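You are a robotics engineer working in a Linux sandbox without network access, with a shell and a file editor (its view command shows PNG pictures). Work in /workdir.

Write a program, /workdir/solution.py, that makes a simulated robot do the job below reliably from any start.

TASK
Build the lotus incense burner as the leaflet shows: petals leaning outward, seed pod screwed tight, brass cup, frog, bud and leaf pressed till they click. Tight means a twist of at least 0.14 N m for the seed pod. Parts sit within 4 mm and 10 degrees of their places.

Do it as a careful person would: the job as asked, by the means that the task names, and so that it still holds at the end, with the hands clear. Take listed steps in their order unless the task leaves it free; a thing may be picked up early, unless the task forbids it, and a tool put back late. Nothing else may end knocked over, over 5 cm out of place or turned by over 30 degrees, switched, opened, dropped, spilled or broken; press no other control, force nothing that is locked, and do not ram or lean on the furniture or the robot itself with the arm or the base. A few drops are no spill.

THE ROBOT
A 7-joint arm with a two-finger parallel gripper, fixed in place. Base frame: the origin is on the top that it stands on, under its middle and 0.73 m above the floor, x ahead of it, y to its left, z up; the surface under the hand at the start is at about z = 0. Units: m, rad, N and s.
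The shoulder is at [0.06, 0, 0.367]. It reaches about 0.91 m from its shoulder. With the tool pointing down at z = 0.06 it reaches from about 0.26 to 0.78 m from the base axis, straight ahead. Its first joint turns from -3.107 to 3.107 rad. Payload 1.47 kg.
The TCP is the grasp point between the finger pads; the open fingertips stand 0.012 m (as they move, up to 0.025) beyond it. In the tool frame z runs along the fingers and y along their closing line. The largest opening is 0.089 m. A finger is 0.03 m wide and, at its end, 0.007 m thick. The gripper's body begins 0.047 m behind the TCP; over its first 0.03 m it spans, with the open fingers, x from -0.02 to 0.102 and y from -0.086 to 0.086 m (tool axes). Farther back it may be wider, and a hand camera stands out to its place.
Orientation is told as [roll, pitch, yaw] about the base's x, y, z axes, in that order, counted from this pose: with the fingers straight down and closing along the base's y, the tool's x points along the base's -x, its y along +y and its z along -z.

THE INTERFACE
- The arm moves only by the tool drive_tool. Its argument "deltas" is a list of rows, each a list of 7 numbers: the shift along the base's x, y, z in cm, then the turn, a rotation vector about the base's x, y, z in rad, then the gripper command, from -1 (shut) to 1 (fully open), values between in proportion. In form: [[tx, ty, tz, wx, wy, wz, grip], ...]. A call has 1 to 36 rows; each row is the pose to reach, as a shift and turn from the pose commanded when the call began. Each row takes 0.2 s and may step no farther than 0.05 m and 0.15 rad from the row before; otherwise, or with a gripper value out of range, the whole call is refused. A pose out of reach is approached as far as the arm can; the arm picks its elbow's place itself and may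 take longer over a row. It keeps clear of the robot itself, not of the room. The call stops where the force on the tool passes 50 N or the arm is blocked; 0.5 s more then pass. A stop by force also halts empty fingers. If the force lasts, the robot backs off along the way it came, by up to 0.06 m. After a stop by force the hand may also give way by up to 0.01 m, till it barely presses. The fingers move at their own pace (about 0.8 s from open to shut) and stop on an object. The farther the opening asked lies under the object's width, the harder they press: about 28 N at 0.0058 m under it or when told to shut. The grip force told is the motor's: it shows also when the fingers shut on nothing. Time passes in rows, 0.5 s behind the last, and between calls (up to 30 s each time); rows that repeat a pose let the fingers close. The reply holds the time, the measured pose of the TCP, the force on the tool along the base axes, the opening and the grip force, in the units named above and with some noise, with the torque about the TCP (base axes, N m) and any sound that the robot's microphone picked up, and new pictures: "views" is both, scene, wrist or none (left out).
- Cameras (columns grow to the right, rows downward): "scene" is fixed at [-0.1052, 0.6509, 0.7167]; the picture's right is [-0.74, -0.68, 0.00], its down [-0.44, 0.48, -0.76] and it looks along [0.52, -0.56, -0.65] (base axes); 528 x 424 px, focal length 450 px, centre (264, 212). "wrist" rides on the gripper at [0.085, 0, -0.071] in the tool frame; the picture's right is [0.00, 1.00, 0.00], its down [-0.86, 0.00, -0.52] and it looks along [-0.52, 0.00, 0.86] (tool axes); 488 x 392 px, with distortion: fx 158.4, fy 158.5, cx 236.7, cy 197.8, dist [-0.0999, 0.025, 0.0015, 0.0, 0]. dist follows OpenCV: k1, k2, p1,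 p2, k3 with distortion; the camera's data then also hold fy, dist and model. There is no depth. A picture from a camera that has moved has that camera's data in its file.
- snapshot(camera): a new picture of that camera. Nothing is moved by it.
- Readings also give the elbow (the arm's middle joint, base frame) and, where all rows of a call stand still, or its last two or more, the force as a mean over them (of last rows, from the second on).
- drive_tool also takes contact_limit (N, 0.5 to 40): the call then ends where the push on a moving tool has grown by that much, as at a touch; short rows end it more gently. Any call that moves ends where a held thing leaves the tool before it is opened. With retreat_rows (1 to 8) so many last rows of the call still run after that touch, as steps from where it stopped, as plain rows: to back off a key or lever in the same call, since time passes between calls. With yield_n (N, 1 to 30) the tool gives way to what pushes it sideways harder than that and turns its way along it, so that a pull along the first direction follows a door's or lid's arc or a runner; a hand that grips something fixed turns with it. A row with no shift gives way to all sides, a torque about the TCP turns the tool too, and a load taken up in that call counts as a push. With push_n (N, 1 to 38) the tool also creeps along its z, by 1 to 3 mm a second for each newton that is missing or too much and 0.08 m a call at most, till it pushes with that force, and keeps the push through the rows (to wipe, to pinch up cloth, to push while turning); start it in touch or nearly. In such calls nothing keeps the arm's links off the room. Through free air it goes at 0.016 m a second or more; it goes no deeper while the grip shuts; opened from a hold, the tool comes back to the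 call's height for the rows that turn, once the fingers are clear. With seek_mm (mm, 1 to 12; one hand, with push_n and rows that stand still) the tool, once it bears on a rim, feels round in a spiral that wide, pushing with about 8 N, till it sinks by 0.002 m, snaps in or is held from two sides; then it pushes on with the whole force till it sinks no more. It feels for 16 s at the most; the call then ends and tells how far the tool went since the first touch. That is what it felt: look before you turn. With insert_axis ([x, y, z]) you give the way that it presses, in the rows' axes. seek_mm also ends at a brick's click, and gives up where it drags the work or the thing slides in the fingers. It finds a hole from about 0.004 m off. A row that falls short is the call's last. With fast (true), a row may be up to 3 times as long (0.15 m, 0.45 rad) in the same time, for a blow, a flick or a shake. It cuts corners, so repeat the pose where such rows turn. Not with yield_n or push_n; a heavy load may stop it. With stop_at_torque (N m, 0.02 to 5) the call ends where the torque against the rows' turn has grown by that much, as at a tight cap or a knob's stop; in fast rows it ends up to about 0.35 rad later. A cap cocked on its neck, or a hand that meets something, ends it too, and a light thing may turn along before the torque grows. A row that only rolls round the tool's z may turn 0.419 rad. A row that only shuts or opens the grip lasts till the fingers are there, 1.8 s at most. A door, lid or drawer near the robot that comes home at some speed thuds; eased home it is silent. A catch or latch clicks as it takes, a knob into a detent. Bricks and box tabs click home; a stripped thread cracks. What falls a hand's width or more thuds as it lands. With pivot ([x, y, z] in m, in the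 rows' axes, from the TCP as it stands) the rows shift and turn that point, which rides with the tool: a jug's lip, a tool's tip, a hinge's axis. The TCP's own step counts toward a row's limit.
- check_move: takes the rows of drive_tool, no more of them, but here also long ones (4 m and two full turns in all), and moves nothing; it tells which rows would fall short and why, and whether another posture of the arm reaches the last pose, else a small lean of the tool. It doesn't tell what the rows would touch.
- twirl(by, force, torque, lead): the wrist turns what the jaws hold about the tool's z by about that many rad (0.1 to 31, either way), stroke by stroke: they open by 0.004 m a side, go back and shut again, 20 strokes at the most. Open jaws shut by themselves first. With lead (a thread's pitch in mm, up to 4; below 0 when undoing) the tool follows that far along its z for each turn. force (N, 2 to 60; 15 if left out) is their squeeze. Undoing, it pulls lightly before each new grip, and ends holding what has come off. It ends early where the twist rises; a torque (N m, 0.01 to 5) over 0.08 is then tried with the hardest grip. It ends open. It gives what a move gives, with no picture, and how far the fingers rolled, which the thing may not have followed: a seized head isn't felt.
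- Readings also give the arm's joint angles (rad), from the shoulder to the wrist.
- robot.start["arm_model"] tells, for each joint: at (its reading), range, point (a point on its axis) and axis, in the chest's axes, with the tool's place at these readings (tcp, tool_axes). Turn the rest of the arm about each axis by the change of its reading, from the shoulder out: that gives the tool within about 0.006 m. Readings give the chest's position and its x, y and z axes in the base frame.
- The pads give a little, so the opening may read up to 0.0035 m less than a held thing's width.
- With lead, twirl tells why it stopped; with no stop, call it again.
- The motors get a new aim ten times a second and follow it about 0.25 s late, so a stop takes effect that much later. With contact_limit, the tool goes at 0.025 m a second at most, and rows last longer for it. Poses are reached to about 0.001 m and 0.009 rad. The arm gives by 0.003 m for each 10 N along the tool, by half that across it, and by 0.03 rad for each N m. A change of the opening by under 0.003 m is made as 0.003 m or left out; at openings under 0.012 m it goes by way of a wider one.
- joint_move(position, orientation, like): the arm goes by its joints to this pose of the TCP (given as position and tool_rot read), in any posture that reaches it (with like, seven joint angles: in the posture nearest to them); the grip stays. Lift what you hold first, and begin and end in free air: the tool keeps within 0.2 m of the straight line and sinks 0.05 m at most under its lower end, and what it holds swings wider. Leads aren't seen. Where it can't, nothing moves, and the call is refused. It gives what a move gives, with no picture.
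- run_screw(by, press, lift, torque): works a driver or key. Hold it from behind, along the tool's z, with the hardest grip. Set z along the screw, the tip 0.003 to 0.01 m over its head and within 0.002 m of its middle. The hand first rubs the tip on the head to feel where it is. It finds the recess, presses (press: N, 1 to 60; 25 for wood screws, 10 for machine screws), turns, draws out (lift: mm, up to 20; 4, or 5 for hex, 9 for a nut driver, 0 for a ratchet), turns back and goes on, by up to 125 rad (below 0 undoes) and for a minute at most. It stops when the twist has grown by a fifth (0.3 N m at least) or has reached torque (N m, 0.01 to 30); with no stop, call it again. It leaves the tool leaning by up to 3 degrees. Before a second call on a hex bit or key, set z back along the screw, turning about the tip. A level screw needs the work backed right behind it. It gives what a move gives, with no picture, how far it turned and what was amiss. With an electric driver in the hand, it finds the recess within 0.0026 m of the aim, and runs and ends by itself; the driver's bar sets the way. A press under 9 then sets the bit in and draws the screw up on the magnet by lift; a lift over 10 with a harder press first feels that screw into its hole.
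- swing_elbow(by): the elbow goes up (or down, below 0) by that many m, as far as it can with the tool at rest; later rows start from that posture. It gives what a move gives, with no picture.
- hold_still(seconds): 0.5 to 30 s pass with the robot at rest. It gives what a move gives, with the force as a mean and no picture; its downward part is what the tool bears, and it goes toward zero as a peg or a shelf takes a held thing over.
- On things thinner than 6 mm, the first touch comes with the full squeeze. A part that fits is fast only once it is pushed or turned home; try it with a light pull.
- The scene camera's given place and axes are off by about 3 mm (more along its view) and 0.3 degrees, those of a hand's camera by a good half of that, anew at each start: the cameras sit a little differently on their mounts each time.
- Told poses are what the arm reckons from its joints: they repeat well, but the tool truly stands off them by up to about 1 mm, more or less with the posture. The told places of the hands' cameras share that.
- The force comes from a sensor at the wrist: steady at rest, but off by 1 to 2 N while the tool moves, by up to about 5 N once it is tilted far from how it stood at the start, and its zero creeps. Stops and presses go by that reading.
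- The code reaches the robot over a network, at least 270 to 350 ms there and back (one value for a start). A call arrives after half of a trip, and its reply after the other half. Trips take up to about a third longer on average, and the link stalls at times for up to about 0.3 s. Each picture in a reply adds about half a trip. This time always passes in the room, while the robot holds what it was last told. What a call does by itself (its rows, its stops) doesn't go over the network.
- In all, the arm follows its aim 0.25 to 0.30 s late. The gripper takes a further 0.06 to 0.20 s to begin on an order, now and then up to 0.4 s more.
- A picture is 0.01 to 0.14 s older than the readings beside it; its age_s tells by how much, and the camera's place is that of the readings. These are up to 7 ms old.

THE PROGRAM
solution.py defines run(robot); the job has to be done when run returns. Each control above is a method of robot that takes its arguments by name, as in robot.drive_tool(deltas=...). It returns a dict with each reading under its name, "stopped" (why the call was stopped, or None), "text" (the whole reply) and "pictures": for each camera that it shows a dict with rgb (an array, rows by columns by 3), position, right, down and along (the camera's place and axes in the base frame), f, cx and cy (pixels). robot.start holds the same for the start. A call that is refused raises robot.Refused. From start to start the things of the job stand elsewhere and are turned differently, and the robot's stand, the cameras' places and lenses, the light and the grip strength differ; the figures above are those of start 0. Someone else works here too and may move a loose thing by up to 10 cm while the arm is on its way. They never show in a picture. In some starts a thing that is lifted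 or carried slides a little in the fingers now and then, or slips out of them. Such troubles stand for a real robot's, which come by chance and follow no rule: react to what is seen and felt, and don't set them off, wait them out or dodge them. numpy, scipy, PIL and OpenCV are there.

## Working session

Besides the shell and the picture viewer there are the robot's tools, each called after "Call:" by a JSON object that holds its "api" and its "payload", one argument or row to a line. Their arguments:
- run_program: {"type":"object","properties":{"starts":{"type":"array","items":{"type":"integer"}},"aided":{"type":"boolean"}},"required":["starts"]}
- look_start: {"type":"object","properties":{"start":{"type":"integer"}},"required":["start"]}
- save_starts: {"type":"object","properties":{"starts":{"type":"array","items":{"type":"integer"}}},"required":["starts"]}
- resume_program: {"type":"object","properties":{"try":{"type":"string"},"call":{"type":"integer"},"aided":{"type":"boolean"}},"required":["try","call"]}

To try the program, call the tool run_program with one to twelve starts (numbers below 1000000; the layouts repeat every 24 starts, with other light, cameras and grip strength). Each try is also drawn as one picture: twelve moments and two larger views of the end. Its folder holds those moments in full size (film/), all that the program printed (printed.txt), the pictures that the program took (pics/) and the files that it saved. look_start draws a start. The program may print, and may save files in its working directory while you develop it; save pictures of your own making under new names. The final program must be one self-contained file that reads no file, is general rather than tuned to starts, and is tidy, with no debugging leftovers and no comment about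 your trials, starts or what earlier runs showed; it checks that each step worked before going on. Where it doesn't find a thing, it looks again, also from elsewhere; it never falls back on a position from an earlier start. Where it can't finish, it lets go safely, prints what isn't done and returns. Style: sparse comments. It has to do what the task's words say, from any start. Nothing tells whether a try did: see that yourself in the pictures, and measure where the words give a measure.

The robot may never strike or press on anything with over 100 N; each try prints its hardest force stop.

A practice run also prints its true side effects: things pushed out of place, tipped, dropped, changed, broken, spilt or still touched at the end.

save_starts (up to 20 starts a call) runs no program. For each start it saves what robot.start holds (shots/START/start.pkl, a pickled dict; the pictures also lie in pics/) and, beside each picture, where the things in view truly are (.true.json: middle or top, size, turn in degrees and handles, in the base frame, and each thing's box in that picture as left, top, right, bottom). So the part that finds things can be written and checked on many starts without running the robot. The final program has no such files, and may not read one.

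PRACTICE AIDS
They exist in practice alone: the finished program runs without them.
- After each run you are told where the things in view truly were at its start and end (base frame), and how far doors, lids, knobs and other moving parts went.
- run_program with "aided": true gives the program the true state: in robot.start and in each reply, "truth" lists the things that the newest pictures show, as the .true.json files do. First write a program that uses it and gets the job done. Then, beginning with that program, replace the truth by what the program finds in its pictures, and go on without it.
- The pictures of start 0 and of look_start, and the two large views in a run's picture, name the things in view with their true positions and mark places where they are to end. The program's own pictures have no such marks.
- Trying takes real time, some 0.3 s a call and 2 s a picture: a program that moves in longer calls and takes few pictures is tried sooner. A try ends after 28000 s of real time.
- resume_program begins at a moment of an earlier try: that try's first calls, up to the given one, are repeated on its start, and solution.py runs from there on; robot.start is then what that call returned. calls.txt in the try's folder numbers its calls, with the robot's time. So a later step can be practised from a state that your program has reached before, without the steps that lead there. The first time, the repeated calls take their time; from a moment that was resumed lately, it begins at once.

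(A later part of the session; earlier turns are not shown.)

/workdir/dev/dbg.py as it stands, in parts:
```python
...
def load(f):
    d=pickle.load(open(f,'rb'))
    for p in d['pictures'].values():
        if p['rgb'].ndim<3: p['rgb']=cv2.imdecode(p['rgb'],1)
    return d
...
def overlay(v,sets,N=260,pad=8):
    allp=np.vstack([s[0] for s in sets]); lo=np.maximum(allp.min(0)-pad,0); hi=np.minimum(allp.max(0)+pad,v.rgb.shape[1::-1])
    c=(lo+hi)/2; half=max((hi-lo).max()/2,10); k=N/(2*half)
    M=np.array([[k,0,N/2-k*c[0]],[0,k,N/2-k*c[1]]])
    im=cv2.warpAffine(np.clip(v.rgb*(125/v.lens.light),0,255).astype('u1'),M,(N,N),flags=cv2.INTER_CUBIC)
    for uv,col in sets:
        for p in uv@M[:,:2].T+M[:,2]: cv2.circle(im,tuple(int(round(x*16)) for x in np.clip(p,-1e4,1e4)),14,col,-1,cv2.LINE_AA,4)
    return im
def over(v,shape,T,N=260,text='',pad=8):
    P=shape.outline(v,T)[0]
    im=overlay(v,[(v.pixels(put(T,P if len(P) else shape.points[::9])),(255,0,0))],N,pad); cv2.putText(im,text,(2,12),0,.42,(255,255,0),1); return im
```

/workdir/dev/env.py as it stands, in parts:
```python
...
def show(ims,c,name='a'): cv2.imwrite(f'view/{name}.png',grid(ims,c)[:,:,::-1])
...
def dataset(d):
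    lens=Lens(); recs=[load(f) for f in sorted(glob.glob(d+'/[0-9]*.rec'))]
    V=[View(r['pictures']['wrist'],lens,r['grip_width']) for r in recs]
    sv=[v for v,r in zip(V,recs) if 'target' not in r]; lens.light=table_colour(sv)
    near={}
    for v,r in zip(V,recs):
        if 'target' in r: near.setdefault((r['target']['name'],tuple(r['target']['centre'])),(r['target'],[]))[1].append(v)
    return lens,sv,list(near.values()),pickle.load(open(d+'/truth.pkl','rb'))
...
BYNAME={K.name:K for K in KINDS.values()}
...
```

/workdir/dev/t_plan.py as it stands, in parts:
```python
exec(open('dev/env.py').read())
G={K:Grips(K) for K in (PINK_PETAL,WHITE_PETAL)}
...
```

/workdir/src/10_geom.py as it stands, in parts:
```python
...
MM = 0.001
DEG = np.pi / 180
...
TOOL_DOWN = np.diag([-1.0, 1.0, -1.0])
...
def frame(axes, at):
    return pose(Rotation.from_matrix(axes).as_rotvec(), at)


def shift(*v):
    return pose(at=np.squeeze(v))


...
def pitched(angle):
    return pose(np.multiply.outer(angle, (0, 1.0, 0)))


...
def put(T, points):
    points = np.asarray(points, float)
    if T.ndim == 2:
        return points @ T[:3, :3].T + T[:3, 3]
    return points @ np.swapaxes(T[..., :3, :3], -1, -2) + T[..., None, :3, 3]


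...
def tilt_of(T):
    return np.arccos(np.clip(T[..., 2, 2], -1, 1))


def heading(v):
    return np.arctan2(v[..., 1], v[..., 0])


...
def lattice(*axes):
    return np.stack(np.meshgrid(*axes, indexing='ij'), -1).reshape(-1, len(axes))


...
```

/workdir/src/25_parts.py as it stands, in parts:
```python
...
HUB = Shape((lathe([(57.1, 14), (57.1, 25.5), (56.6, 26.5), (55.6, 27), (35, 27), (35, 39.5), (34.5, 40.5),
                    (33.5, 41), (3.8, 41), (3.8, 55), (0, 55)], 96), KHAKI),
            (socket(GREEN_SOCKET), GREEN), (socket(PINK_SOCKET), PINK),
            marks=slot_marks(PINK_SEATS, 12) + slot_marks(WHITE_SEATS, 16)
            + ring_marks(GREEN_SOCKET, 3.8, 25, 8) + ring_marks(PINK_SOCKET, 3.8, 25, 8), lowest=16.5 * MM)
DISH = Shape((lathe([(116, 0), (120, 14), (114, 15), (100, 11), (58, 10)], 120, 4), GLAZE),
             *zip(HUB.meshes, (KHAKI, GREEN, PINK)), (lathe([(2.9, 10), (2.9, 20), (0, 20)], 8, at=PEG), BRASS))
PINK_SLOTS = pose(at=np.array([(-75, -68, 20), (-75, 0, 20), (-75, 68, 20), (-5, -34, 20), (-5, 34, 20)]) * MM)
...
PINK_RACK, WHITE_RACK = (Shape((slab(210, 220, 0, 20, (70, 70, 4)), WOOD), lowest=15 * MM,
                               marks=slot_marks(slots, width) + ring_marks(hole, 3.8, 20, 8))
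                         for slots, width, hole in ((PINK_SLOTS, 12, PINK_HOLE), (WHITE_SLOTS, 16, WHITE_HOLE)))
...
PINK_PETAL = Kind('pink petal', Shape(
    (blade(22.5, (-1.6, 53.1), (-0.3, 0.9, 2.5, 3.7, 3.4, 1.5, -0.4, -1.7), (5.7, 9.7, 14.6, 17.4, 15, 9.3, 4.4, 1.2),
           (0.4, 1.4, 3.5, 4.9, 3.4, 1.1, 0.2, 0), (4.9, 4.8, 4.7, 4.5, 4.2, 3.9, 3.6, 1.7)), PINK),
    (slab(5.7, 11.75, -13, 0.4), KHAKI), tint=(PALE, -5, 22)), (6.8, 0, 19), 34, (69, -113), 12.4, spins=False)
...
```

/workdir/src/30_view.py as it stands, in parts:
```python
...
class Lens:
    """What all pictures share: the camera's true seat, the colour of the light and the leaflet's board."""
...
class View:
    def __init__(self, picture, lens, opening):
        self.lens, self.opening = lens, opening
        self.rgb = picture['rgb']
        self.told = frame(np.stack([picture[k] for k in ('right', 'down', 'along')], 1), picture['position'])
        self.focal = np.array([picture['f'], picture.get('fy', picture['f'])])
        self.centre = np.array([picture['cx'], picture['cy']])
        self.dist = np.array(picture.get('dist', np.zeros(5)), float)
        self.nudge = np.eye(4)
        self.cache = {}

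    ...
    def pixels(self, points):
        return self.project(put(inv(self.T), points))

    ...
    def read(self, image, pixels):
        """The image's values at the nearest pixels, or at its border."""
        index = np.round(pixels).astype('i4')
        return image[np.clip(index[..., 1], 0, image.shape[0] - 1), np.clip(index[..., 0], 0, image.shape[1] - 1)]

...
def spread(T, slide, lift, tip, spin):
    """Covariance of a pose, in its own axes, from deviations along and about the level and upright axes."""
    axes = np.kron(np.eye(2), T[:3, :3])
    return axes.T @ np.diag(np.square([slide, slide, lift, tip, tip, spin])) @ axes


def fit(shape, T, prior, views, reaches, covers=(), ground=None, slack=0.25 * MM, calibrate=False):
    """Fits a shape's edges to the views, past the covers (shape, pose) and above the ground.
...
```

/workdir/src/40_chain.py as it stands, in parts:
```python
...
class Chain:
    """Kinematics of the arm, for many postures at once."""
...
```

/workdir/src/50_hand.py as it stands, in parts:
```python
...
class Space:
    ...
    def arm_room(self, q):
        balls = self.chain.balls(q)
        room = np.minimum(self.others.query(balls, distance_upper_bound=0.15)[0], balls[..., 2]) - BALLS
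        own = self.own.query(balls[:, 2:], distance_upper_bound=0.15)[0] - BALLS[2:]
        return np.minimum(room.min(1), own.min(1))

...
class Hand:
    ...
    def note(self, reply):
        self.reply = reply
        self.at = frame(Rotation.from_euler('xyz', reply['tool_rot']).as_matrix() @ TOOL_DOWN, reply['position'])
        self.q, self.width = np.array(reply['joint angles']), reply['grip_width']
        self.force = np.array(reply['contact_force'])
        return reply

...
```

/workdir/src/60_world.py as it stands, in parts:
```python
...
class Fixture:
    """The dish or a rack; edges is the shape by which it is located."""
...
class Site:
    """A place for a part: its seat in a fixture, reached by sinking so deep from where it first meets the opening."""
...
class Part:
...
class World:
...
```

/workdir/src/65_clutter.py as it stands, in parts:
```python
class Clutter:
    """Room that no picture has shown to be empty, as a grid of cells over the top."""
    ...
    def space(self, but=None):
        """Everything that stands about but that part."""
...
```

```bash
cd /workdir && cat runs/017_start30/log.txt | cut -c1-200; echo ======; cat runs/017_start31/log.txt | cut -c1-200; ls runs/017_start31 | head -20; tail -5 runs/017_start31/calls.txt
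```

```text
     ['mean force: [0.06, 0.38, 0.23]']
     ['mean force: [0.07, 0.29, 0.28]']
     ['mean force: [-0.01, 0.09, 0.16]']
     ['mean force: [0.17, 0.11, 0.13]']
     ['mean force: [0.07, -0.05, 0.18]']
     ['mean force: [0.14, -0.33, 0.08]']
     ['mean force: [-0.11, 0.25, 0.25]']
     ['mean force: [0.27, 0.12, 0.06]']
     ['mean force: [0.17, 0.29, 0.11]']
     ['mean force: [0.17, -0.22, -0.17]']
     ['mean force: [-0.08, 0.14, 0.14]']
     ['mean force: [-0.13, -0.04, 0.1]']
     ['mean force: [0.1, 0.97, 0.64]']
     ['mean force: [0.35, -0.17, -0.11]']
survey 55.4 2 se92/1 bu72/3 le73/74 fr77/1 pi90/70 pi87/69 pi91/70 pi84/68 pi67/2 wh93/51 wh89/51 wh92/1 wh91/0 wh89/1 br72/179 br64/102 in81/1
     ['mean force: [0.24, 0.81, 0.51]']
     ['mean force: [0.29, -0.17, 0.04]']
#16 t79 seed pod [198, -370, 20] t0 y-75 m0.91 views 2
  plan 0.1 to dish [293, -191, 41] t0 y-49 lean take 0 leave 0 pad [-0. -0. 13.] cam out 1s
     ['mean force: [0.3, -0.05, 0.13]']
     ['mean force: [0.1, -0.16, 0.24]']
     ['mean force: [0.21, -0.47, 0.58]']
  ! pick the seed pod slipped out
  ! advance the seed pod slipped out
     ['mean force: [0.16, -0.08, 0.01]']
     ['mean force: [0.35, 0.05, 0.16]']
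     ['mean force: [0.11, -0.07, 0.27]']
     ['mean force: [0.01, 0.22, 0.43]']
     ['mean force: [0.17, 0.06, 0.3]']
     ['mean force: [0.06, 0.05, 0.29]']
     ['mean force: [0.06, 0.15, 0.28]']
     ['mean force: [0.03, -0.16, 0.04]']
     ['mean force: [0.05, 0.09, 0.35]']
     ['mean force: [0.27, 0.13, 0.21]']
     ['mean force: [0.12, 1.0, 0.83]']
     ['mean force: [0.22, -0.14, -0.05]']
#31 t154 seed pod [223, -427, 42] t180 y-129 m0.81 views 2
  no plan
  ! advance no grip on the seed pod
     ['mean force: [0.01, 1.22, 0.69]']
     ['mean force: [0.23, -0.27, 0.07]']
#33 t167 seed pod [223, -427, 42] t180 y-128 m0.81 views 2
  no plan
  ! advance no grip on the seed pod
     ['mean force: [0.05, 0.3, 0.12]']
     ['mean force: [0.16, 0.08, 0.23]']
#35 t179 seed pod [223, -427, 42] t179 y30 m0.80 views 2
  no plan
  ! advance no grip on the seed pod
     ['mean force: [0.15, 0.09, 0.12]']
     ['mean force: [-0.05, 0.39, 0.4]']
#37 t190 seed pod [223, -427, 42] t180 y31 m0.85 views 2
  no plan
  ! advance no grip on the seed pod
end 193.3
======
     ['mean force: [-0.44, -0.13, 0.12]']
     ['mean force: [-0.34, 0.01, 0.14]']
     ['mean force: [-0.13, -0.04, 0.06]']
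     ['mean force: [-0.13, -0.09, 0.16]']
     ['mean force: [-0.09, 0.09, -0.04]']
     ['mean force: [-0.45, -0.1, -0.17]']
     ['mean force: [-0.17, 0.18, 0.2]']
     ['mean force: [-0.2, 0.09, -0.01]']
     ['mean force: [-0.16, 0.05, 0.26]']
     ['mean force: [-0.15, 0.33, 0.32]']
     ['mean force: [0.3, 0.2, 0.25]']
     ['mean force: [0.2, -0.06, -0.19]']
     ['mean force: [-0.36, 0.12, 0.17]']
survey 57.2 2 se88/1 bu61/2 le82/0 fr71/1 pi90/69 pi85/70 pi87/70 pi89/70 pi80/114 wh88/51 wh89/51 wh89/1 wh91/51 wh53/129 br67/0 in76/0
     ['mean force: [-0.04, 0.22, 0.14]']
     ['mean force: [-0.41, 0.16, 0.22]']
#15 t85 seed pod [355, -18, 21] t1 y68 m0.88 views 2
  plan 0.7 to dish [286, 198, 41] t0 y0 lean take 1 leave 0 pad [ 0. -0. 13.] cam out 1s
     ['mean force: [0.06, 0.09, 0.16]']
     ['mean force: [-0.09, -0.1, -0.11]']
     ['mean force: [-0.06, -0.15, 0.17]']
  held #18 w37.2 s0.82 [-0.5 -0.2 14.5] [-1.  2. -0.]
     ['mean force: [0.35, 0.18, -0.7]']
   #19 h78.0 [0.1 1.5] [ 0.6 -2.3] s0.72 f0.92 F [ 0  0 -1] 
   #20 h36.6 [ 0.  -0.4] [-0.8 -0. ] s0.75 f0.94 F [0 0 0] 
   #21 h17.6 [-0.2 -0.3] [-0.2  0.1] s0.71 f0.92 F [0 0 0] 
   #22 h3.7 [0.8 0.2] [-0.9 -0.8] s0.68 f0.94 F [ 0  1 -3] STOP
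     ['mean force: [0.42, -0.37, -0.04]', 'fingers rolled: 12.008', 'strokes: 5']
     ['mean force: [-0.08, 0.01, 0.21]', 'fingers rolled: 9.791', 'strokes: 6', 'stopped: the twist at the wrist rose to the torque asked for']
     ['mean force: [-0.01, -0.02, 0.22]']
     ['mean force: [0.13, 0.17, 0.23]']
     ['mean force: [-0.57, 0.47, 0.24]']
#25 t229 brass cup [438, 296, 0] t0 y-32 m0.67 views 2
  plan 0.5 to dish [286, 198, 75] t0 y1 lean take 0 leave 0 pad [-0.  0. 22.] cam in 1s
     ['mean force: [0.09, 0.01, 0.22]']
     ['mean force: [0.18, 0.1, 0.22]']
     ['mean force: [0.23, 0.19, 0.39]']
  held #28 w18.1 s0.68 [-1.  -0.  22.7] [-0.  0.  0.]
     ['mean force: [0.28, 0.22, 0.04]']
   #29 h79.2 [ 2.3 -0.5] [-1.2 -0. ] s0.70 f0.90 F [0 0 0] 
   #30 h30.3 [-0.4 -0.3] [ 0.2 -0.1] s0.68 f0.91 F [0 0 0] 
   #31 h12.4 [0.  0.3] [ 0.  -0.1] s0.75 f0.92 F [0 0 0] 
   #32 h6.3 [-0.3  0.4] [-0.   0.5] s0.67 f0.93 F [0 0 0] STOP
   #33 h10.9 [-0.2  0.3] [-0.5  0.3] s0.73 f0.90 F [0 0 0] 
   #34 h5.1 [ 0.  -0.6] [0.1 0.2] s0.71 f0.93 F [0 0 0] STOP
   #35 h9.0 [-0.1 -0.6] [0.1 0.2] s0.78 f0.92 F [0 0 0] 
   #36 h5.2 [-0.1 -0.5] [0.  0.1] s0.74 f0.93 F [0 0 1] STOP
   #37 h9.5 [-0.4 -0.3] [0. 0.] s0.78 f0.92 F [0 0 0] 
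   #38 h6.2 [0.5 0.5] [0.2 0.1] s0.69 f0.92 F [0 0 1] STOP
   #39 h10.6 [0.5 0.5] [ 0. -0.] s0.69 f0.91 F [0 0 0] 
   #40 h6.7 [-0.9  0.4] [ 0.  -0.1] s0.72 f0.92 F [1 0 0] STOP
   #41 h10.7 [-0.8  0.5] [-0.1 -0.2] s0.75 f0.91 F [0 0 0] 
   #42 h5.1 [ 0.5 -0.5] [0.3 0.2] s0.73 f0.92 F [0 0 0] STOP
   #43 h9.8 [ 0.5 -0.4] [0.1 0.1] s0.77 f0.89 F [0 0 0] 
   #44 h7.4 [-0.3  1.3] [0.4 0.4] s0.75 f0.92 F [0 0 0] STOP
   #45 h11.7 [-0.1  1.5] [0.1 0.3] s0.68 f0.91 F [0 0 0] 
   #46 h4.9 [-0.2 -0.9] [0.7 0.8] s0.73 f0.92 F [ 1  1 -1] STOP
     ['heard: snap']
   #47 h-3.7 [ 4.1 -6.7] [-6.6 -4.2] s0.89 f0.92 F [2 2 0] STOP
     ['mean force: [0.27, 0.66, 0.23]']
     ['mean force: [0.26, 0.05, 0.38]']
     ['mean force: [-0.21, 0.55, 0.32]']
#50 t320 pink petal [444, -15, 7] t69 y-100 m0.90 views 2
  plan 4.2 to rack [273, -35, 20] t0 y174 lean take 27 leave 42 pad [-7.  0. 22.] cam in 4s
     ['mean force: [0.07, 0.27, 0.34]']
     ['mean force: [0.02, 0.44, 0.3]']
     ['mean force: [-0.12, 0.39, 0.59]']
  held #53 w34.4 s0.84 [-7.  -0.4 21.9] [2. 2. 1.]
     ['mean force: [-0.51, 0.94, 0.4]']
   #54 h79.5 [-1.5 -0.2] [-0.3  3.1 -1.4] s0.86 f0.95 F [0 1 0] 
   #55 h35.2 [ 0.2 -0.2] [-0.2  0.4 -0.2] s0.72 f0.96 F [-1  1  0] 
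   #56 h17.1 [0.6 0.2] [ 0.3 -0.6  0.2] s0.71 f0.91 F [-1  1  0] 
   #57 h13.6 [0.5 0.2] [-0.7 -1.5  0.1] s0.74 f0.92 F [-1  1  1] STOP
   #58 h17.3 [0.6 0.3] [-0.8 -2.3  0.2] s0.74 f0.90 F [-1  0  1] 
   #59 h5.2 [-0.4 -0.7] [0.5 0.3 0.2] s0.89 f0.88 F [0 0 0] STOP
   #60 h1.0 [-0.4  0.1] [0.1 0.  0.3] s0.93 f0.68 F [-1  0  1] STOP
     ['mean force: [-0.54, 0.63, 0.61]']
     ['mean force: [0.03, 0.41, 0.33]']
     ['mean force: [-0.13, 0.38, 0.16]']
#63 t388 pink petal [272, -36, 21] t2 y173 m0.62 views 2
  plan 0.6 to dish [259, 199, 41] t0 y174 lean take 22 leave 24 pad [11.  0. 14.] cam in 1s
     ['mean force: [-0.1, 0.4, -0.15]']
     ['mean force: [-0.25, 0.16, 0.38]']
     ['mean force: [-0.29, 0.27, 0.64]']
  held #66 w34.0 s0.82 [12.3  0.  13.3] [ 0. -4. -0.]
     ['mean force: [-0.35, 0.29, 0.3]']
   #67 h79.0 [-0.  -0.4] [-1.  -2.7  0.1] s0.76 f0.90 F [0 0 0] 
   #68 h35.1 [-0.2  0.5] [ 0.4 -0.2 -0.2] s0.86 f0.88 F [0 0 0] 
   #69 h17.0 [0.4 0.3] [ 0.5 -0.3 -0.1] s0.80 f0.87 F [0 0 0] 
   #70 h10.9 [0.6 0.1] [-0.1 -0.3 -0.1] s0.76 f0.85 F [-1  0  1] STOP
   #71 h14.6 [0.5 0.2] [-0.  -0.4 -0.2] s0.80 f0.87 F [0 0 0] 
   #72 h12.7 [-0.7 -0.4] [0.2 0.3 0.4] s0.77 f0.88 F [0 0 1] STOP
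   #73 h17.0 [-0.7 -0.2] [0.2 0.3 0.3] s0.83 f0.88 F [0 1 0] 
   #74 h12.6 [-0.1  0.9] [-0.1 -0.1 -0.2] s0.75 f0.87 F [0 0 1] STOP
   #75 h16.7 [0.1 1.2] [ 0.  -0.1 -0.2] s0.82 f0.87 F [0 0 0] 
   #76 h12.7 [-0.4 -1. ] [ 0.1 -0.1 -0.2] s0.79 f0.87 F [0 0 1] STOP
   #77 h16.8 [-0.4 -0.7] [ 0.1 -0.1 -0.2] s0.85 f0.87 F [0 1 0] 
   #78 h11.0 [0.9 0.1] [ 0.1 -0.1  0.3] s0.80 f0.87 F [0 0 1] STOP
   #79 h15.0 [1.2 0.4] [ 0.2 -0.2  0.2] s0.82 f0.87 F [0 1 0] 
   #80 h12.8 [-2.   0.1] [-0.1  0.2  0.2] s0.77 f0.88 F [0 0 0] STOP
   #81 h17.3 [-1.9  0.4] [-0.1  0.2  0.2] s0.87 f0.88 F [0 0 0] 
   #82 h12.9 [ 0.6 -1.5] [-0.1  0.3 -0.2] s0.79 f0.87 F [0 0 1] STOP
   #83 h16.9 [ 0.6 -1.4] [-0.   0.2 -0.2] s0.85 f0.87 F [0 0 0] 
   #84 h11.0 [1.  1.1] [ 0.3 -0.2 -0.2] s0.77 f0.88 F [0 0 0] STOP
   #85 h14.5 [0.6 2.1] [ 0.3 -0.2 -0.2] s0.78 f0.89 F [0 0 0] 
   #86 h12.9 [-1.2 -1.7] [-0.4 -0.1  0.3] s0.76 f0.87 F [0 0 0] STOP
   #87 h17.0 [-1.  -1.5] [-0.5 -0.1  0.3] s0.80 f0.88 F [0 0 0] 
   #88 h10.8 [1.2 0. ] [ 0.3 -0.2 -0.3] s0.77 f0.86 F [0 0 1] STOP
   #89 h15.0 [1.3 0.1] [ 0.2 -0.2 -0.1] s0.79 f0.87 F [0 0 0] 
   #90 h12.7 [-1.   0.7] [-0.1  0.2 -0.2] s0.74 f0.86 F [0 0 1] STOP
   #91 h16.4 [-0.7  0.8] [-0.1  0.2 -0.3] s0.85 f0.88 F [0 1 0] 
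   #92 h12.8 [-0.6 -1.8] [-0.1  0.2  0.3] s0.77 f0.87 F [0 0 1] STOP
   #93 h17.0 [-0.3 -1.7] [-0.2  0.2  0.3] s0.83 f0.87 F [0 0 0] 
  ! place the pink petal does not go in
  ! advance the pink petal does not go in
     ['mean force: [0.06, 0.33, 0.37]']
   #94 h79.3 [-4.  -0.6] [ 1.4 -3.9 -0.4] s0.76 f0.95 F [0 0 1] 
   #95 h34.2 [-3.1 -1.6] [0.1 1.  0.4] s0.82 f0.91 F [0 0 0] 
   #96 h16.3 [-1.9 -0.3] [-0.4  0.9  0.1] s0.63 f0.87 F [0 0 0] 
   #97 h9.8 [-0.1 -0.1] [ 0.4  0.  -0. ] s0.64 f0.91 F [0 0 1] STOP
   #98 h13.7 [-0.5  0.2] [0.1 1.2 0. ] s0.63 f0.93 F [0 0 0] 
   #99 h9.5 [ 0.7 -0.4] [-0.  -0.1  0.1] s0.63 f0.91 F [1 0 1] STOP
   #100 h13.8 [0.2 0.1] [-0.   0.8  0.1] s0.62 f0.93 F [0 0 0] 
   #101 h9.7 [ 0.2 -0.3] [-0.1  0.1  0.1] s0.63 f0.94 F [0 1 1] STOP
   #102 h14.3 [-1.  -0.6] [-0.2  1.   0.3] s0.67 f0.92 F [0 0 0] 
   #103 h10.0 [-0.5 -0.3] [ 0.2 -0.  -0.3] s0.65 f0.92 F [0 1 0] STOP
   #104 h13.3 [0.  0.6] [ 0.2  0.4 -0.2] s0.67 f0.88 F [0 0 0] 
   #105 h10.0 [-0.3 -0.2] [-0.2  0.1  0.2] s0.68 f0.93 F [0 1 1] STOP
   #106 h13.9 [ 0.5 -0.5] [-0.3  0.9  0.4] s0.72 f0.93 F [0 0 0] 
   #107 h11.8 [-1.   0.8] [ 0.2 -0.2 -0.2] s0.72 f0.93 F [0 0 0] STOP
   #108 h15.5 [-1.1  0.6] [ 0.3  0.4 -0. ] s0.78 f0.94 F [0 0 0] 
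   #109 h9.9 [-0.8 -0.9] [-0.1  0.4 -0. ] s0.60 f0.94 F [0 0 0] STOP
   #110 h13.4 [-0.1 -1. ] [-0.1  0.8 -0. ] s0.68 f0.93 F [0 0 0] 
   #111 h12.0 [0.1 1.9] [-0.1 -0.3 -0.1] s0.64 f0.91 F [0 0 1] STOP
   #112 h16.1 [-0.2  1.6] [0.1 0.3 0.1] s0.76 f0.94 F [0 0 0] 
   #113 h10.1 [-1. -1.] [0.1 0.2 0.2] s0.64 f0.92 F [-1  0  0] STOP
   #114 h14.4 [-1.5 -0.9] [0.  0.6 0.2] s0.73 f0.95 F [0 0 0] 
   #115 h12.6 [1. 0.] [-0.1  0.3 -0.3] s0.70 f0.95 F [0 0 1] STOP
   #116 h16.9 [1.3 0.1] [ 0.4 -0.4 -0.4] s0.69 f0.91 F [0 0 0] 
   #117 h12.3 [-1.8  2.3] [-0.3  0.7  0.2] s0.65 f0.95 F [0 0 1] STOP
   #118 h16.7 [-1.3  1.4] [0.  0.7 0.1] s0.75 f0.92 F [0 1 0] 
   #119 h12.7 [-0.4 -1.5] [-0.3  0.   0.4] s0.68 f0.95 F [0 0 1] STOP
   #120 h16.5 [-0.8 -1.9] [0.  0.4 0.5] s0.73 f0.93 F [0 0 0] 
  ! place the pink petal does not go in
     ['mean force: [-0.09, 0.52, 0.27]']
     ['mean force: [0.18, 0.39, 0.18]']
     ['mean force: [0.48, 0.3, 0.0]']
#123 t572 pink petal [331, -205, 7] t70 y-164 m0.88 views 2
  no plan
  ! advance no grip on the pink petal
     ['mean force: [0.55, 0.07, 0.09]']
     ['mean force: [0.17, 0.29, 0.27]']
#125 t584 pink petal [509, -214, 7] t69 y7 m0.87 views 2
  plan 4.6 to rack [273, -36, 20] t0 y175 lean take 9 leave 60 pad [-0. -0. 20.] cam out 4s
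     ['mean force: [0.19, 0.37, 0.12]']
     ['mean force: [0.2, 0.46, 0.1]']
     ['mean force: [0.17, 0.53, 0.39]']
  held #128 w33.2 s0.87 [-0.  -0.3 20.3] [-1. -0.  0.]
     ['mean force: [-0.61, 1.04, 0.66]']
   #129 h80.0 [ 0.1 -0.3] [-0.7 -0.5 -0.4] s0.76 f0.89 F [-1  1  1] 
   #130 h35.1 [ 0.4 -0.3] [0.1 0.  0. ] s0.65 f0.92 F [-1  1  1] 
   #131 h17.5 [-0.2  0.1] [ 0.6 -0.4 -0.1] s0.68 f0.94 F [0 1 2] STOP
   #132 h17.0 [-1.3  0.2] [ 0.7  0.7 -0.3] s0.69 f0.94 F [0 1 2] STOP
   #133 h21.3 [-0.5  0.3] [ 0.6  1.2 -0.2] s0.73 f0.94 F [0 1 0] 
   #134 h16.7 [-1.3  0.1] [-0.1  0.2 -0.1] s0.75 f0.93 F [0 1 2] STOP
   #135 h20.2 [-0.2 -0.1] [-0.2  0.4 -0.2] s0.74 f0.93 F [-1  1  1] 
   #136 h16.5 [-1.2  0.5] [ 0.2 -0.1  0.2] s0.74 f0.93 F [-1  1  2] STOP
   #137 h20.2 [0.4 0.2] [0.2 0.2 0.3] s0.76 f0.94 F [-1  1  1] 
   #138 h16.2 [-1.  -0.2] [ 0.2 -0.  -0.4] s0.72 f0.93 F [0 0 2] STOP
   #139 h19.8 [-0.8  0. ] [ 0.3 -0.2 -0.6] s0.78 f0.95 F [-1  1  1] 
   #140 h16.7 [0.  0.3] [ 0.   0.7 -0. ] s0.72 f0.95 F [0 1 2] STOP
   #141 h21.1 [0.4 0.2] [-0.1  1.1 -0.1] s0.61 f0.94 F [0 1 1] 
   #142 h15.7 [-2.1  0.3] [-0.2  0.1 -0.1] s0.70 f0.91 F [0 1 2] STOP
   #143 h20.3 [-0.3  0.6] [-0.5  0.4  0. ] s0.73 f0.95 F [-1  1  1] 
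   #144 h16.3 [-0.7 -1.2] [ 0.4 -0.2  0.1] s0.75 f0.94 F [0 1 2] STOP
   #145 h20.7 [-0.5 -1.3] [0.4 0.2 0.1] s0.72 f0.94 F [-1  1  1] 
   #146 h16.7 [-0.   1.5] [-0.4  0.1  0.2] s0.74 f0.94 F [0 1 2] STOP
   #147 h20.7 [1.5 1.2] [-0.4  0.   0.2] s0.74 f0.92 F [0 1 0] 
   #148 h15.5 [-2.1 -0.8] [ 0.2  0.2 -0.3] s0.74 f0.93 F [0 1 2] STOP
   #149 h19.5 [-1.8 -0.8] [ 0.4  0.  -0.3] s0.73 f0.94 F [-1  1  1] 
   #150 h16.7 [ 0.3 -0.7] [-0.1  0.8  0.2] s0.68 f0.95 F [0 1 2] STOP
   #151 h21.0 [ 1.  -0.4] [-0.4  0.9  0.2] s0.64 f0.92 F [0 1 1] 
   #152 h16.3 [-1.   1.4] [ 0.  -0.1 -0.2] s0.76 f0.94 F [0 2 1] STOP
   #153 h20.0 [-1.1  1. ] [-0.3  0.4  0. ] s0.80 f0.94 F [0 1 1] 
   #154 h16.0 [-1.3 -1.7] [ 0.2 -0.6 -0.1] s0.70 f0.93 F [0 1 2] STOP
   #155 h19.8 [ 0.4 -1.6] [ 0.3 -0.6 -0.2] s0.70 f0.92 F [-1  1  1] 
  ! place the pink petal does not go in
  ! advance the pink petal does not go in
     ['mean force: [0.17, 0.45, -0.09]']
   #156 h27.8 [-76.9   0.1] [-0.   4.7 -1.3] s0.82 f0.92 F [0 0 0] 
   #157 h8.1 [-20.9   0.4] [0.1 0.2 0.5] s0.73 f0.92 F [0 0 0] 
     ['mean force: [0.01, 0.36, 0.21]']
     ['mean force: [0.34, 0.41, 0.29]']
     ['mean force: [0.45, 0.52, 0.24]']
#160 t721 pink petal [375, -276, 7] t69 y-139 m0.89 views 2
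  plan 5.0 to rack [273, -36, 20] t0 y175 lean take 9 leave 60 pad [-0. -0. 20.] cam out 4s
  ! pick no free way for the arm
  ! advance no free way for the arm
     ['mean force: [0.13, 0.24, 0.1]']
     ['mean force: [0.51, 0.55, 0.25]']
#162 t735 pink petal [253, -219, 3] t113 y168 m0.80 views 2
  no plan
  ! advance no grip on the pink petal
     ['mean force: [0.12, 0.35, -0.2]']
     ['mean force: [0.0, 0.58, 0.45]']
#164 t746 pink petal [331, -205, 7] t69 y-163 m0.88 views 2
  no plan
  ! advance no grip on the pink petal
     ['mean force: [0.03, 0.47, 0.31]']
     ['mean force: [0.15, 0.56, 0.21]']
#166 t759 pink petal [375, -276, 7] t69 y-139 m0.88 views 2
  plan 5.0 to rack [273, -36, 20] t0 y175 lean take 9 leave 60 pad [ 0. -0. 20.] cam out 4s
  ! pick no free way for the arm
  ! advance no free way for the arm
     ['mean force: [0.33, 0.32, -0.15]']
     ['mean force: [0.14, 0.28, -0.08]']
#168 t776 pink petal [511, -214, 6] t68 y8 m0.86 views 2
  plan 4.5 to rack [273, -36, 20] t0 y175 lean take 8 leave 60 pad [ 0.  0. 20.] cam out 4s
     ['mean force: [0.02, 0.45, -0.04]']
     ['mean force: [-0.01, 0.32, 0.14]']
     ['mean force: [0.01, 0.16, 0.58]']
  held #171 w33.2 s0.86 [ 0.  -0.3 20.2] [ 0. -1. -0.]
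     ['mean force: [-0.66, 1.06, 0.43]']
   #172 h79.9 [ 0.4 -1.2] [-0.5  1.   0.4] s0.75 f0.91 F [-1  1  0] 
   #173 h35.0 [ 0.1 -0.4] [-0.1  0.1 -0.2] s0.74 f0.93 F [-1  1  1] 
   #174 h17.8 [-0.2  0.5] [ 0.6 -0.8  0. ] s0.73 f0.94 F [0 1 1] STOP
   #175 h17.5 [-0.4  0.2] [ 0.5  0.2 -0.1] s0.78 f0.93 F [0 1 2] STOP
   #176 h21.4 [1.2 0. ] [ 0.5  0.2 -0. ] s0.71 f0.94 F [-1  1  1] 
   #177 h16.5 [-1.8  0.1] [ 0.3  0.2 -0.2] s0.76 f0.95 F [0 1 2] STOP
   #178 h20.5 [-0.3  0.1] [ 0.2  0.3 -0.4] s0.71 f0.95 F [-1  1  1] 
   #179 h16.5 [-2.3  1.4] [-0.2  0.9  0.1] s0.76 f0.95 F [-1  1  2] STOP
   #180 h20.7 [-0.6  0.7] [-0.5  1.1  0.2] s0.79 f0.94 F [-1  1  1] 
   #181 h16.1 [-2.  -0.4] [ 0.4  0.1 -0.6] s0.76 f0.94 F [-1  1  2] STOP
   #182 h20.0 [-1.2 -0.5] [ 0.5  0.2 -0.6] s0.72 f0.93 F [-1  1  0] 
   #183 h17.4 [0.2 0.2] [-0.3  0.5  0.2] s0.81 f0.94 F [-1  1  2] STOP
   #184 h21.1 [1.2 0.2] [-0.6  1.1  0.1] s0.71 f0.91 F [-1  1  1] 
   #185 h16.0 [-2.2  0.8] [ 0.2 -0.3  0.2] s0.73 f0.93 F [-1  1  2] STOP
   #186 h20.0 [-1.1  0.1] [ 0.3 -0.3  0.2] s0.75 f0.95 F [-1  1  0] 
   #187 h16.6 [-0.5 -0.7] [-0.1 -0.3  0.2] s0.68 f0.94 F [0 1 2] STOP
   #188 h20.4 [ 0.5 -1.5] [-0.2  0.1  0.1] s0.71 f0.93 F [-1  1  1] 
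   #189 h16.6 [-0.6  1.9] [0.3 0.  0.2] s0.78 f0.95 F [0 1 2] STOP
   #190 h21.1 [0.6 2.5] [0.2 0.5 0.3] s0.71 f0.90 F [-1  1  1] 
   #191 h14.9 [-2.9 -1.1] [ 0.1 -0.5 -0.3] s0.75 f0.96 F [0 1 2] STOP
   #192 h19.3 [-1.2 -1.1] [ 0.3 -0.4 -0.3] s0.67 f0.93 F [-1  1  0] 
   #193 h16.5 [-0.3 -0.6] [ 0.3  0.9 -0.4] s0.68 f0.93 F [0 0 3] STOP
   #194 h21.0 [ 0.3 -0.1] [-0.2  2.  -0.4] s0.70 f0.94 F [-1  1  1] 
   #195 h15.8 [-1.8  1.3] [ 0.1 -0.8  0.3] s0.77 f0.93 F [-1  1  2] STOP
   #196 h19.4 [-1.3  1.1] [-0.  -0.4  0.4] s0.78 f0.94 F [-1  1  1] 
   #197 h16.6 [-0.6 -1.6] [-0.2  0.1  0.1] s0.74 f0.93 F [0 1 2] STOP
   #198 h20.6 [-0.2 -2.4] [-0.3  0.6  0.1] s0.75 f0.94 F [-1  1  0] 
  ! place the pink petal does not go in
  ! advance the pink petal does not go in
     ['mean force: [-0.38, 0.2, -0.23]']
   #199 h28.1 [-76.8   1.1] [-0.1  5.4  0.2] s0.86 f0.94 F [0 0 0] 
   #200 h7.9 [-20.8   0.2] [ 0.5 -0.3  0.2] s0.82 f0.94 F [0 0 0] 
     ['mean force: [0.38, 0.39, -0.09]']
     ['mean force: [-0.57, 0.43, 0.03]']
     ['mean force: [-0.22, 0.69, 0.14]']
#203 t909 pink petal [253, -220, 3] t113 y168 m0.80 views 2
  no plan
  ! advance no grip on the pink petal
end 912.4
000.rec
001.rec
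002.rec
003.rec
004.rec
005.rec
006.rec
007.rec
008.rec
009.rec
010.rec
011.rec
012.rec
013.rec
014.rec
015.rec
015.state
016.rec
017.rec
018.rec
410 904.7 s joint_move
411 905.8 s drive_tool
412 908.0 s joint_move
413 909.1 s drive_tool
414 912.4 s drive_tool
```

View /workdir/start0/pics/000_scene.png

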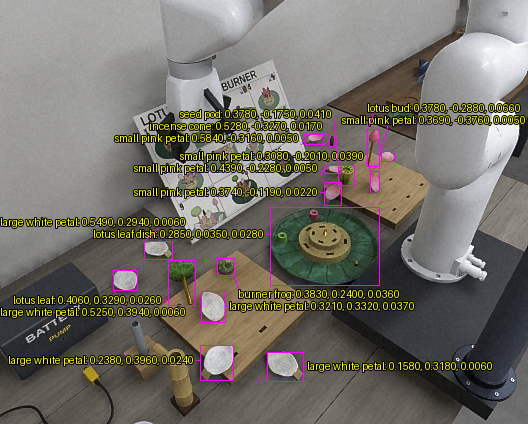

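View /workdir/view/leaflet.png

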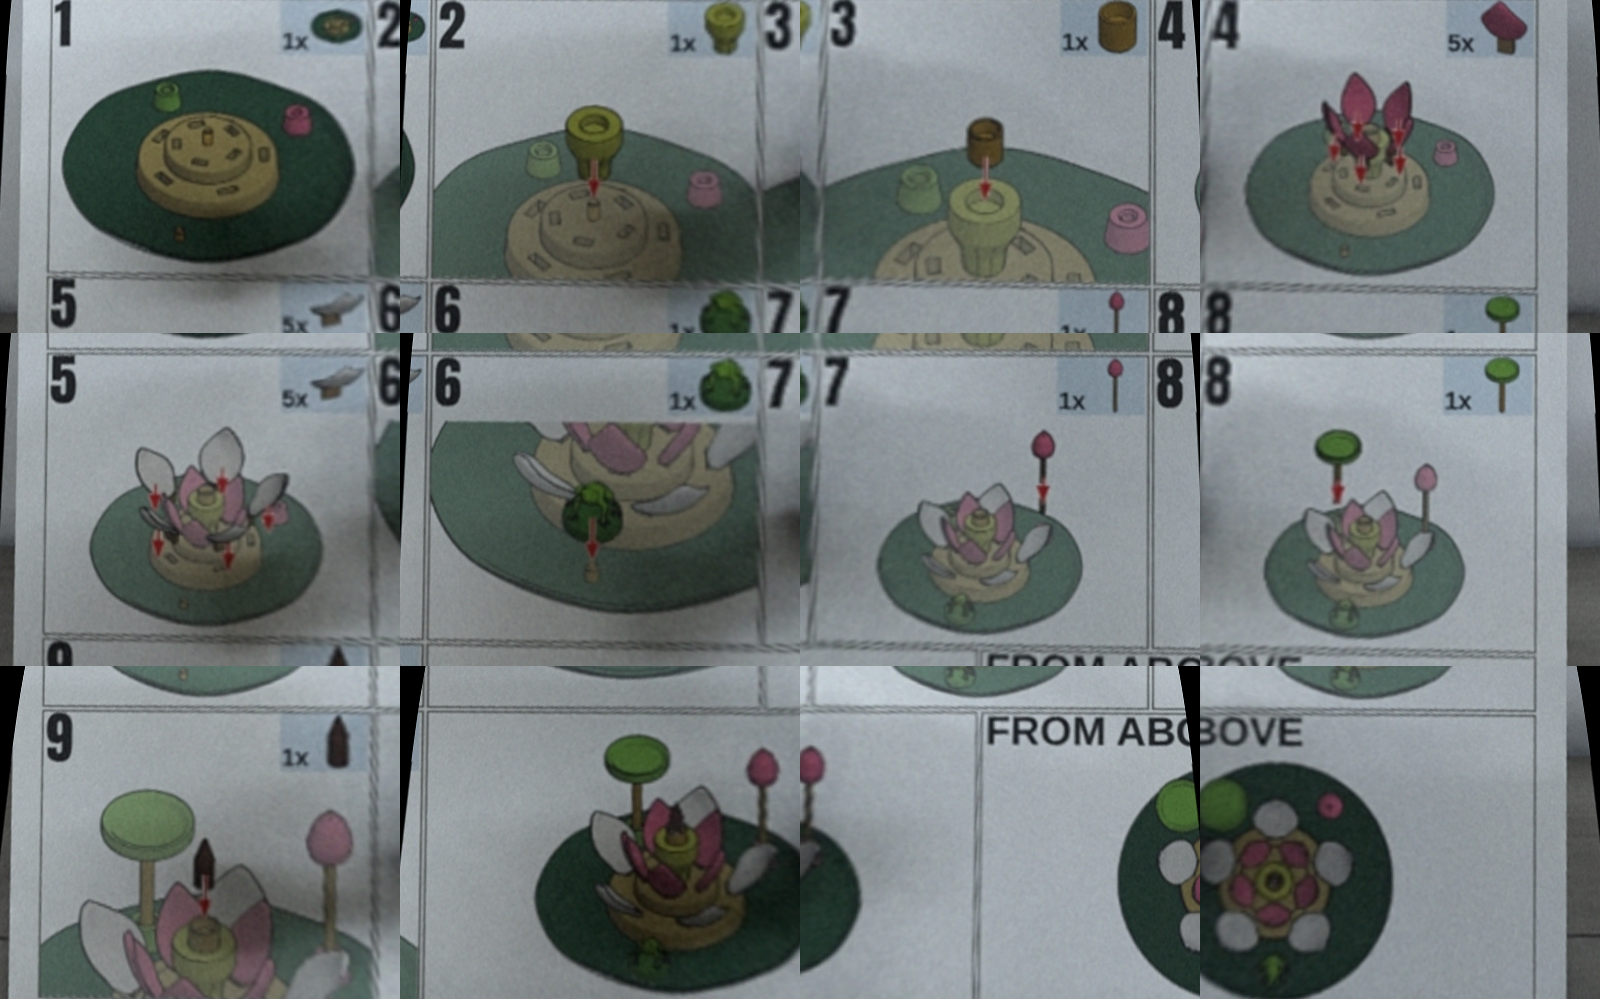

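```bash
cd /workdir && export OMP_NUM_THREADS=1 OPENBLAS_NUM_THREADS=1 && cat > dev/pics.py <<'E'
exec(open('dev/env.py').read())
d=sys.argv[1]; ims=[]
for n in sys.argv[2:]:
    r=load(f'{d}/{int(n):03d}.rec'); im=np.clip(r['pictures']['wrist']['rgb']*(125/r['light']),0,255).astype('u1').copy(); cv2.putText(im,n,(2,12),0,.5,(255,255,0),1); ims.append(im[:330])
show(ims,3 if len(ims)!=4 else 2)
E
python dev/pics.py runs/017_start31 70 72 97 132 47 48; grep -c . runs/017_start31/calls.txt; ls runs/017_start31/film | head -20
```

```text
414
00_0s.png
01_22s.png
02_46s.png
03_95s.png
04_165s.png
05_257s.png
06_327s.png
07_405s.png
08_501s.png
09_623s.png
10_770s.png
11_913s.png
```

View /workdir/view/a.png

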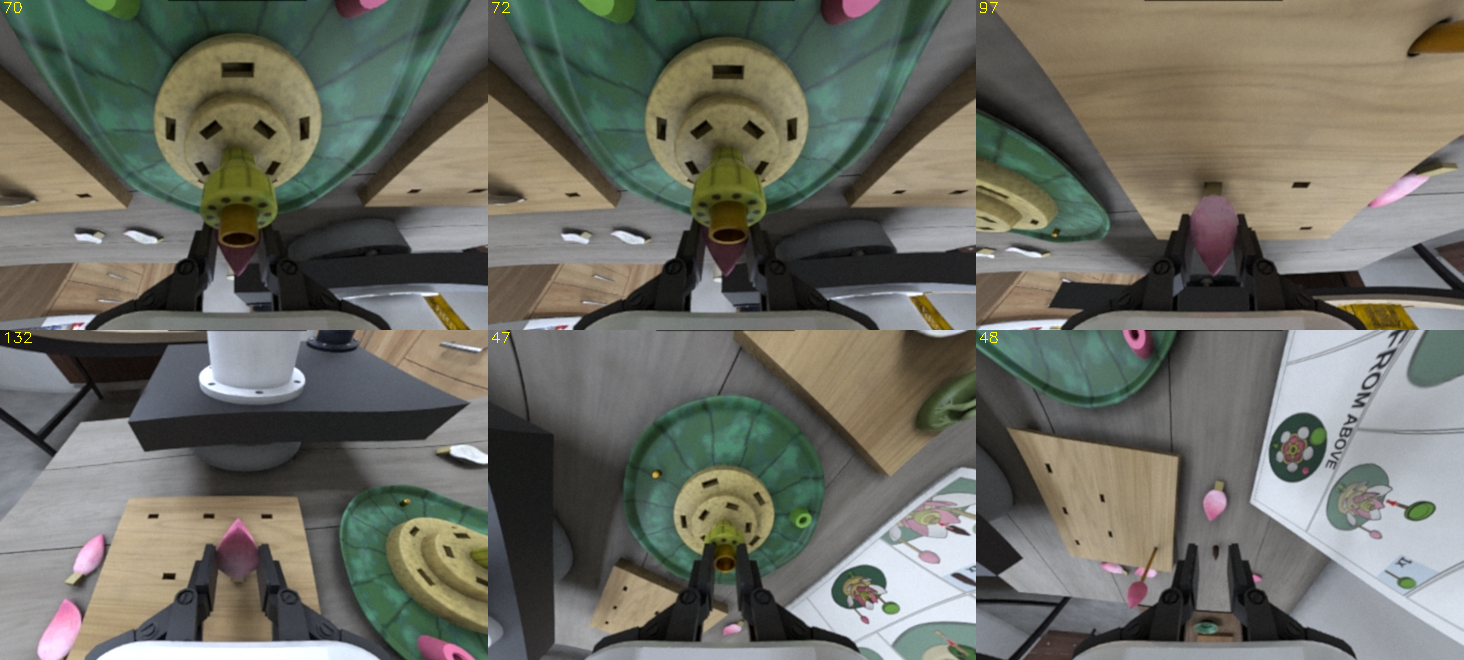

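```bash
cd /workdir && export OMP_NUM_THREADS=1 OPENBLAS_NUM_THREADS=1 && cat >> dev/env.py <<'E'
def state(d,tag='survey'):
    s=pickle.load(open(f'{d}/{tag}.state','rb')); lens=Lens(); lens.light,lens.correction=s['light'],s['corr']
    W=World(Chain(load(d+'/start.rec')),lens); W.dish=Fixture(DISH,HUB,s['dish']); W.leaflet,W.wall=s['leaflet'],s['wall']; lens.board=W.leaflet@pitched(28.5*DEG)
    W.racks=[Fixture(*[PINK_RACK if p else WHITE_RACK]*2,T) for p,T in s['racks']]
    for n,T,seat in s['parts']:
        p=Part(BYNAME[n],T,.8,.8); W.parts.append(p)
        if seat is not False: p.site=Site(W.dish,seat,0)
    K=Clutter(W); K.points=s['clutter'].astype(float); W.q=s['q']
    return W,K
def view(d,n,lens):
    r=load(f'{d}/{int(n):03d}.rec'); v=View(r['pictures']['wrist'],lens,r['grip_width']); v.r=r
    v.tool=frame(Rotation.from_euler('xyz',r['tool_rot']).as_matrix()@TOOL_DOWN,r['position']); return v
E
cat > /tmp/a.py <<'E'
exec(open('dev/env.py').read())
d='runs/017_start31'; W,K=state(d,'125'); ims=[]
rack=[r for r in W.racks if r.shape is PINK_RACK][0]
for n in (130,131,132,133):
    v=view(d,n,W.lens); T=fit(PINK_RACK,rack.T,spread(rack.T,4*MM,1*MM,.002,.03),[v],(5,3,2,1.5),slack=.02*MM)[0]
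    seat=min(T@PINK_SLOTS,key=lambda S:norm(S[:2,3]-(.273,-.036)))
    c=v.pixels(put(seat,lattice((-.003,.003),(-.006,.006),[0])))
    ims.append(overlay(v,[(c,(255,0,0))],360,45)); print(n,v.r['position'],v.r['contact_force'],v.r['torque'],v.r['joint angles'],T[:3,3])
print(W.leaflet[:3,3],heading(W.leaflet[:3,0])/DEG, K.space().arm_room(np.array([v.r['joint angles']])))
show(ims,4)
E
python /tmp/a.py
```

```text
130 [0.2832, -0.0365, 0.0846] [-0.7, 1.3, 0.8] [-0.13, -0.17, 0.14] [0.824, 1.0, -0.92, 2.145, 0.55, 1.555, 2.562] [ 0.27 -0.07 -0.  ]
131 [0.2846, -0.0367, 0.0672] [-0.5, 0.9, 1.5] [-0.1, -0.14, 0.1] [0.798, 1.038, -0.883, 2.122, 0.574, 1.534, 2.56] [ 0.27 -0.07 -0.  ]
132 [0.2848, -0.0369, 0.0668] [-0.3, 1.2, 1.5] [-0.1, -0.14, 0.11] [0.796, 1.035, -0.885, 2.128, 0.578, 1.527, 2.553] [ 0.28 -0.07 -0.  ]
133 [0.2839, -0.0374, 0.0711] [-0.3, 0.8, 0.5] [-0.08, -0.11, 0.1] [0.805, 1.023, -0.894, 2.136, 0.571, 1.531, 2.555] [ 0.27 -0.07 -0.  ]
[0.5  0.18 0.  ] -0.041975446387869056 [0.04]
```

View /workdir/view/a.png

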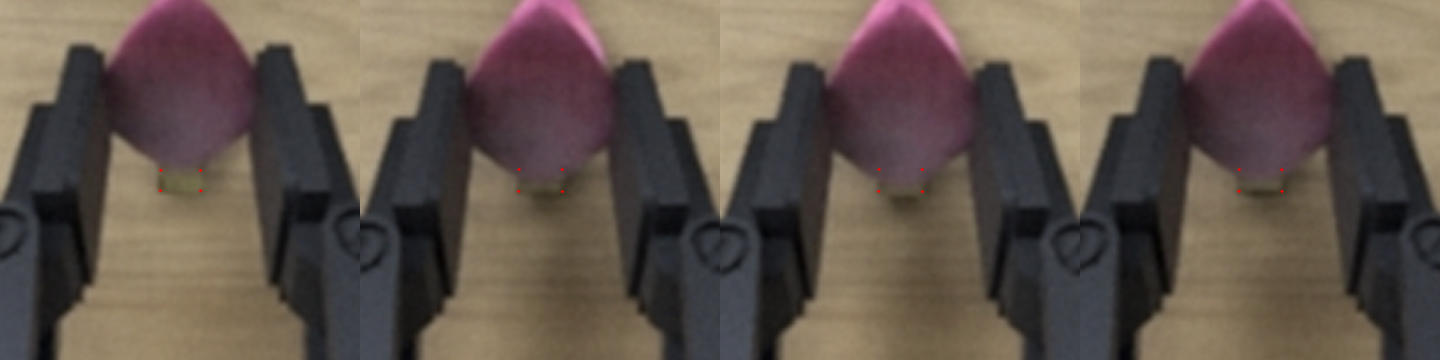

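```bash
cd /workdir && export OMP_NUM_THREADS=1 OPENBLAS_NUM_THREADS=1 && cat > /tmp/a.py <<'E'
exec(open('dev/env.py').read())
d='runs/017_start31'; W,K=state(d,'125'); ims=[]
rack=[r for r in W.racks if r.shape is PINK_RACK][0]; S=PINK_PETAL.shape
p=min(W.parts,key=lambda p:norm(p.T[:2,3]-(.509,-.214)))
for n in (125,126,127):
    v=view(d,n,W.lens); ims.append(over(v,S,p.T,360,str(n),14))
cam=inv(v.T)@p.T
v=view(d,128,W.lens); ims.append(over(v,S,v.T@cam,360,'128',14))
v=view(d,131,W.lens); ims.append(over(v,S,v.T@cam,360,'131',14)); print((v.T@cam)[:3,3]*1000)
for dz in (0,-4,-8):
    T=shift(0,0,dz*MM)@v.T@cam; T,C,s=fit(S,T,spread(T,3*MM,3*MM,.1,.1),[v],(5,3,2,1.5,1.5)); print(dz,T[:3,3]*1000,tilt_of(T)/DEG,s,np.sqrt(np.diag(C))*1000); ims.append(over(v,S,T,360,f'{s:.2f}',14))
show(ims,4)
E
python /tmp/a.py
```

```text
[273.55 -35.95  38.05]
0 [272.97 -36.15  35.79] 0.9739673241697712 0.6935459553393664 [ 0.36  0.35  1.02  7.39 12.5  21.87]
-4 [272.74 -36.14  34.35] 1.640708595601358 0.7072997224800038 [ 0.36  0.35  1.03  6.96 11.86 21.1 ]
-8 [272.63 -36.13  33.77] 1.8573333726065213 0.7175490042992834 [ 0.36  0.35  1.01  6.75 11.86 20.57]
```

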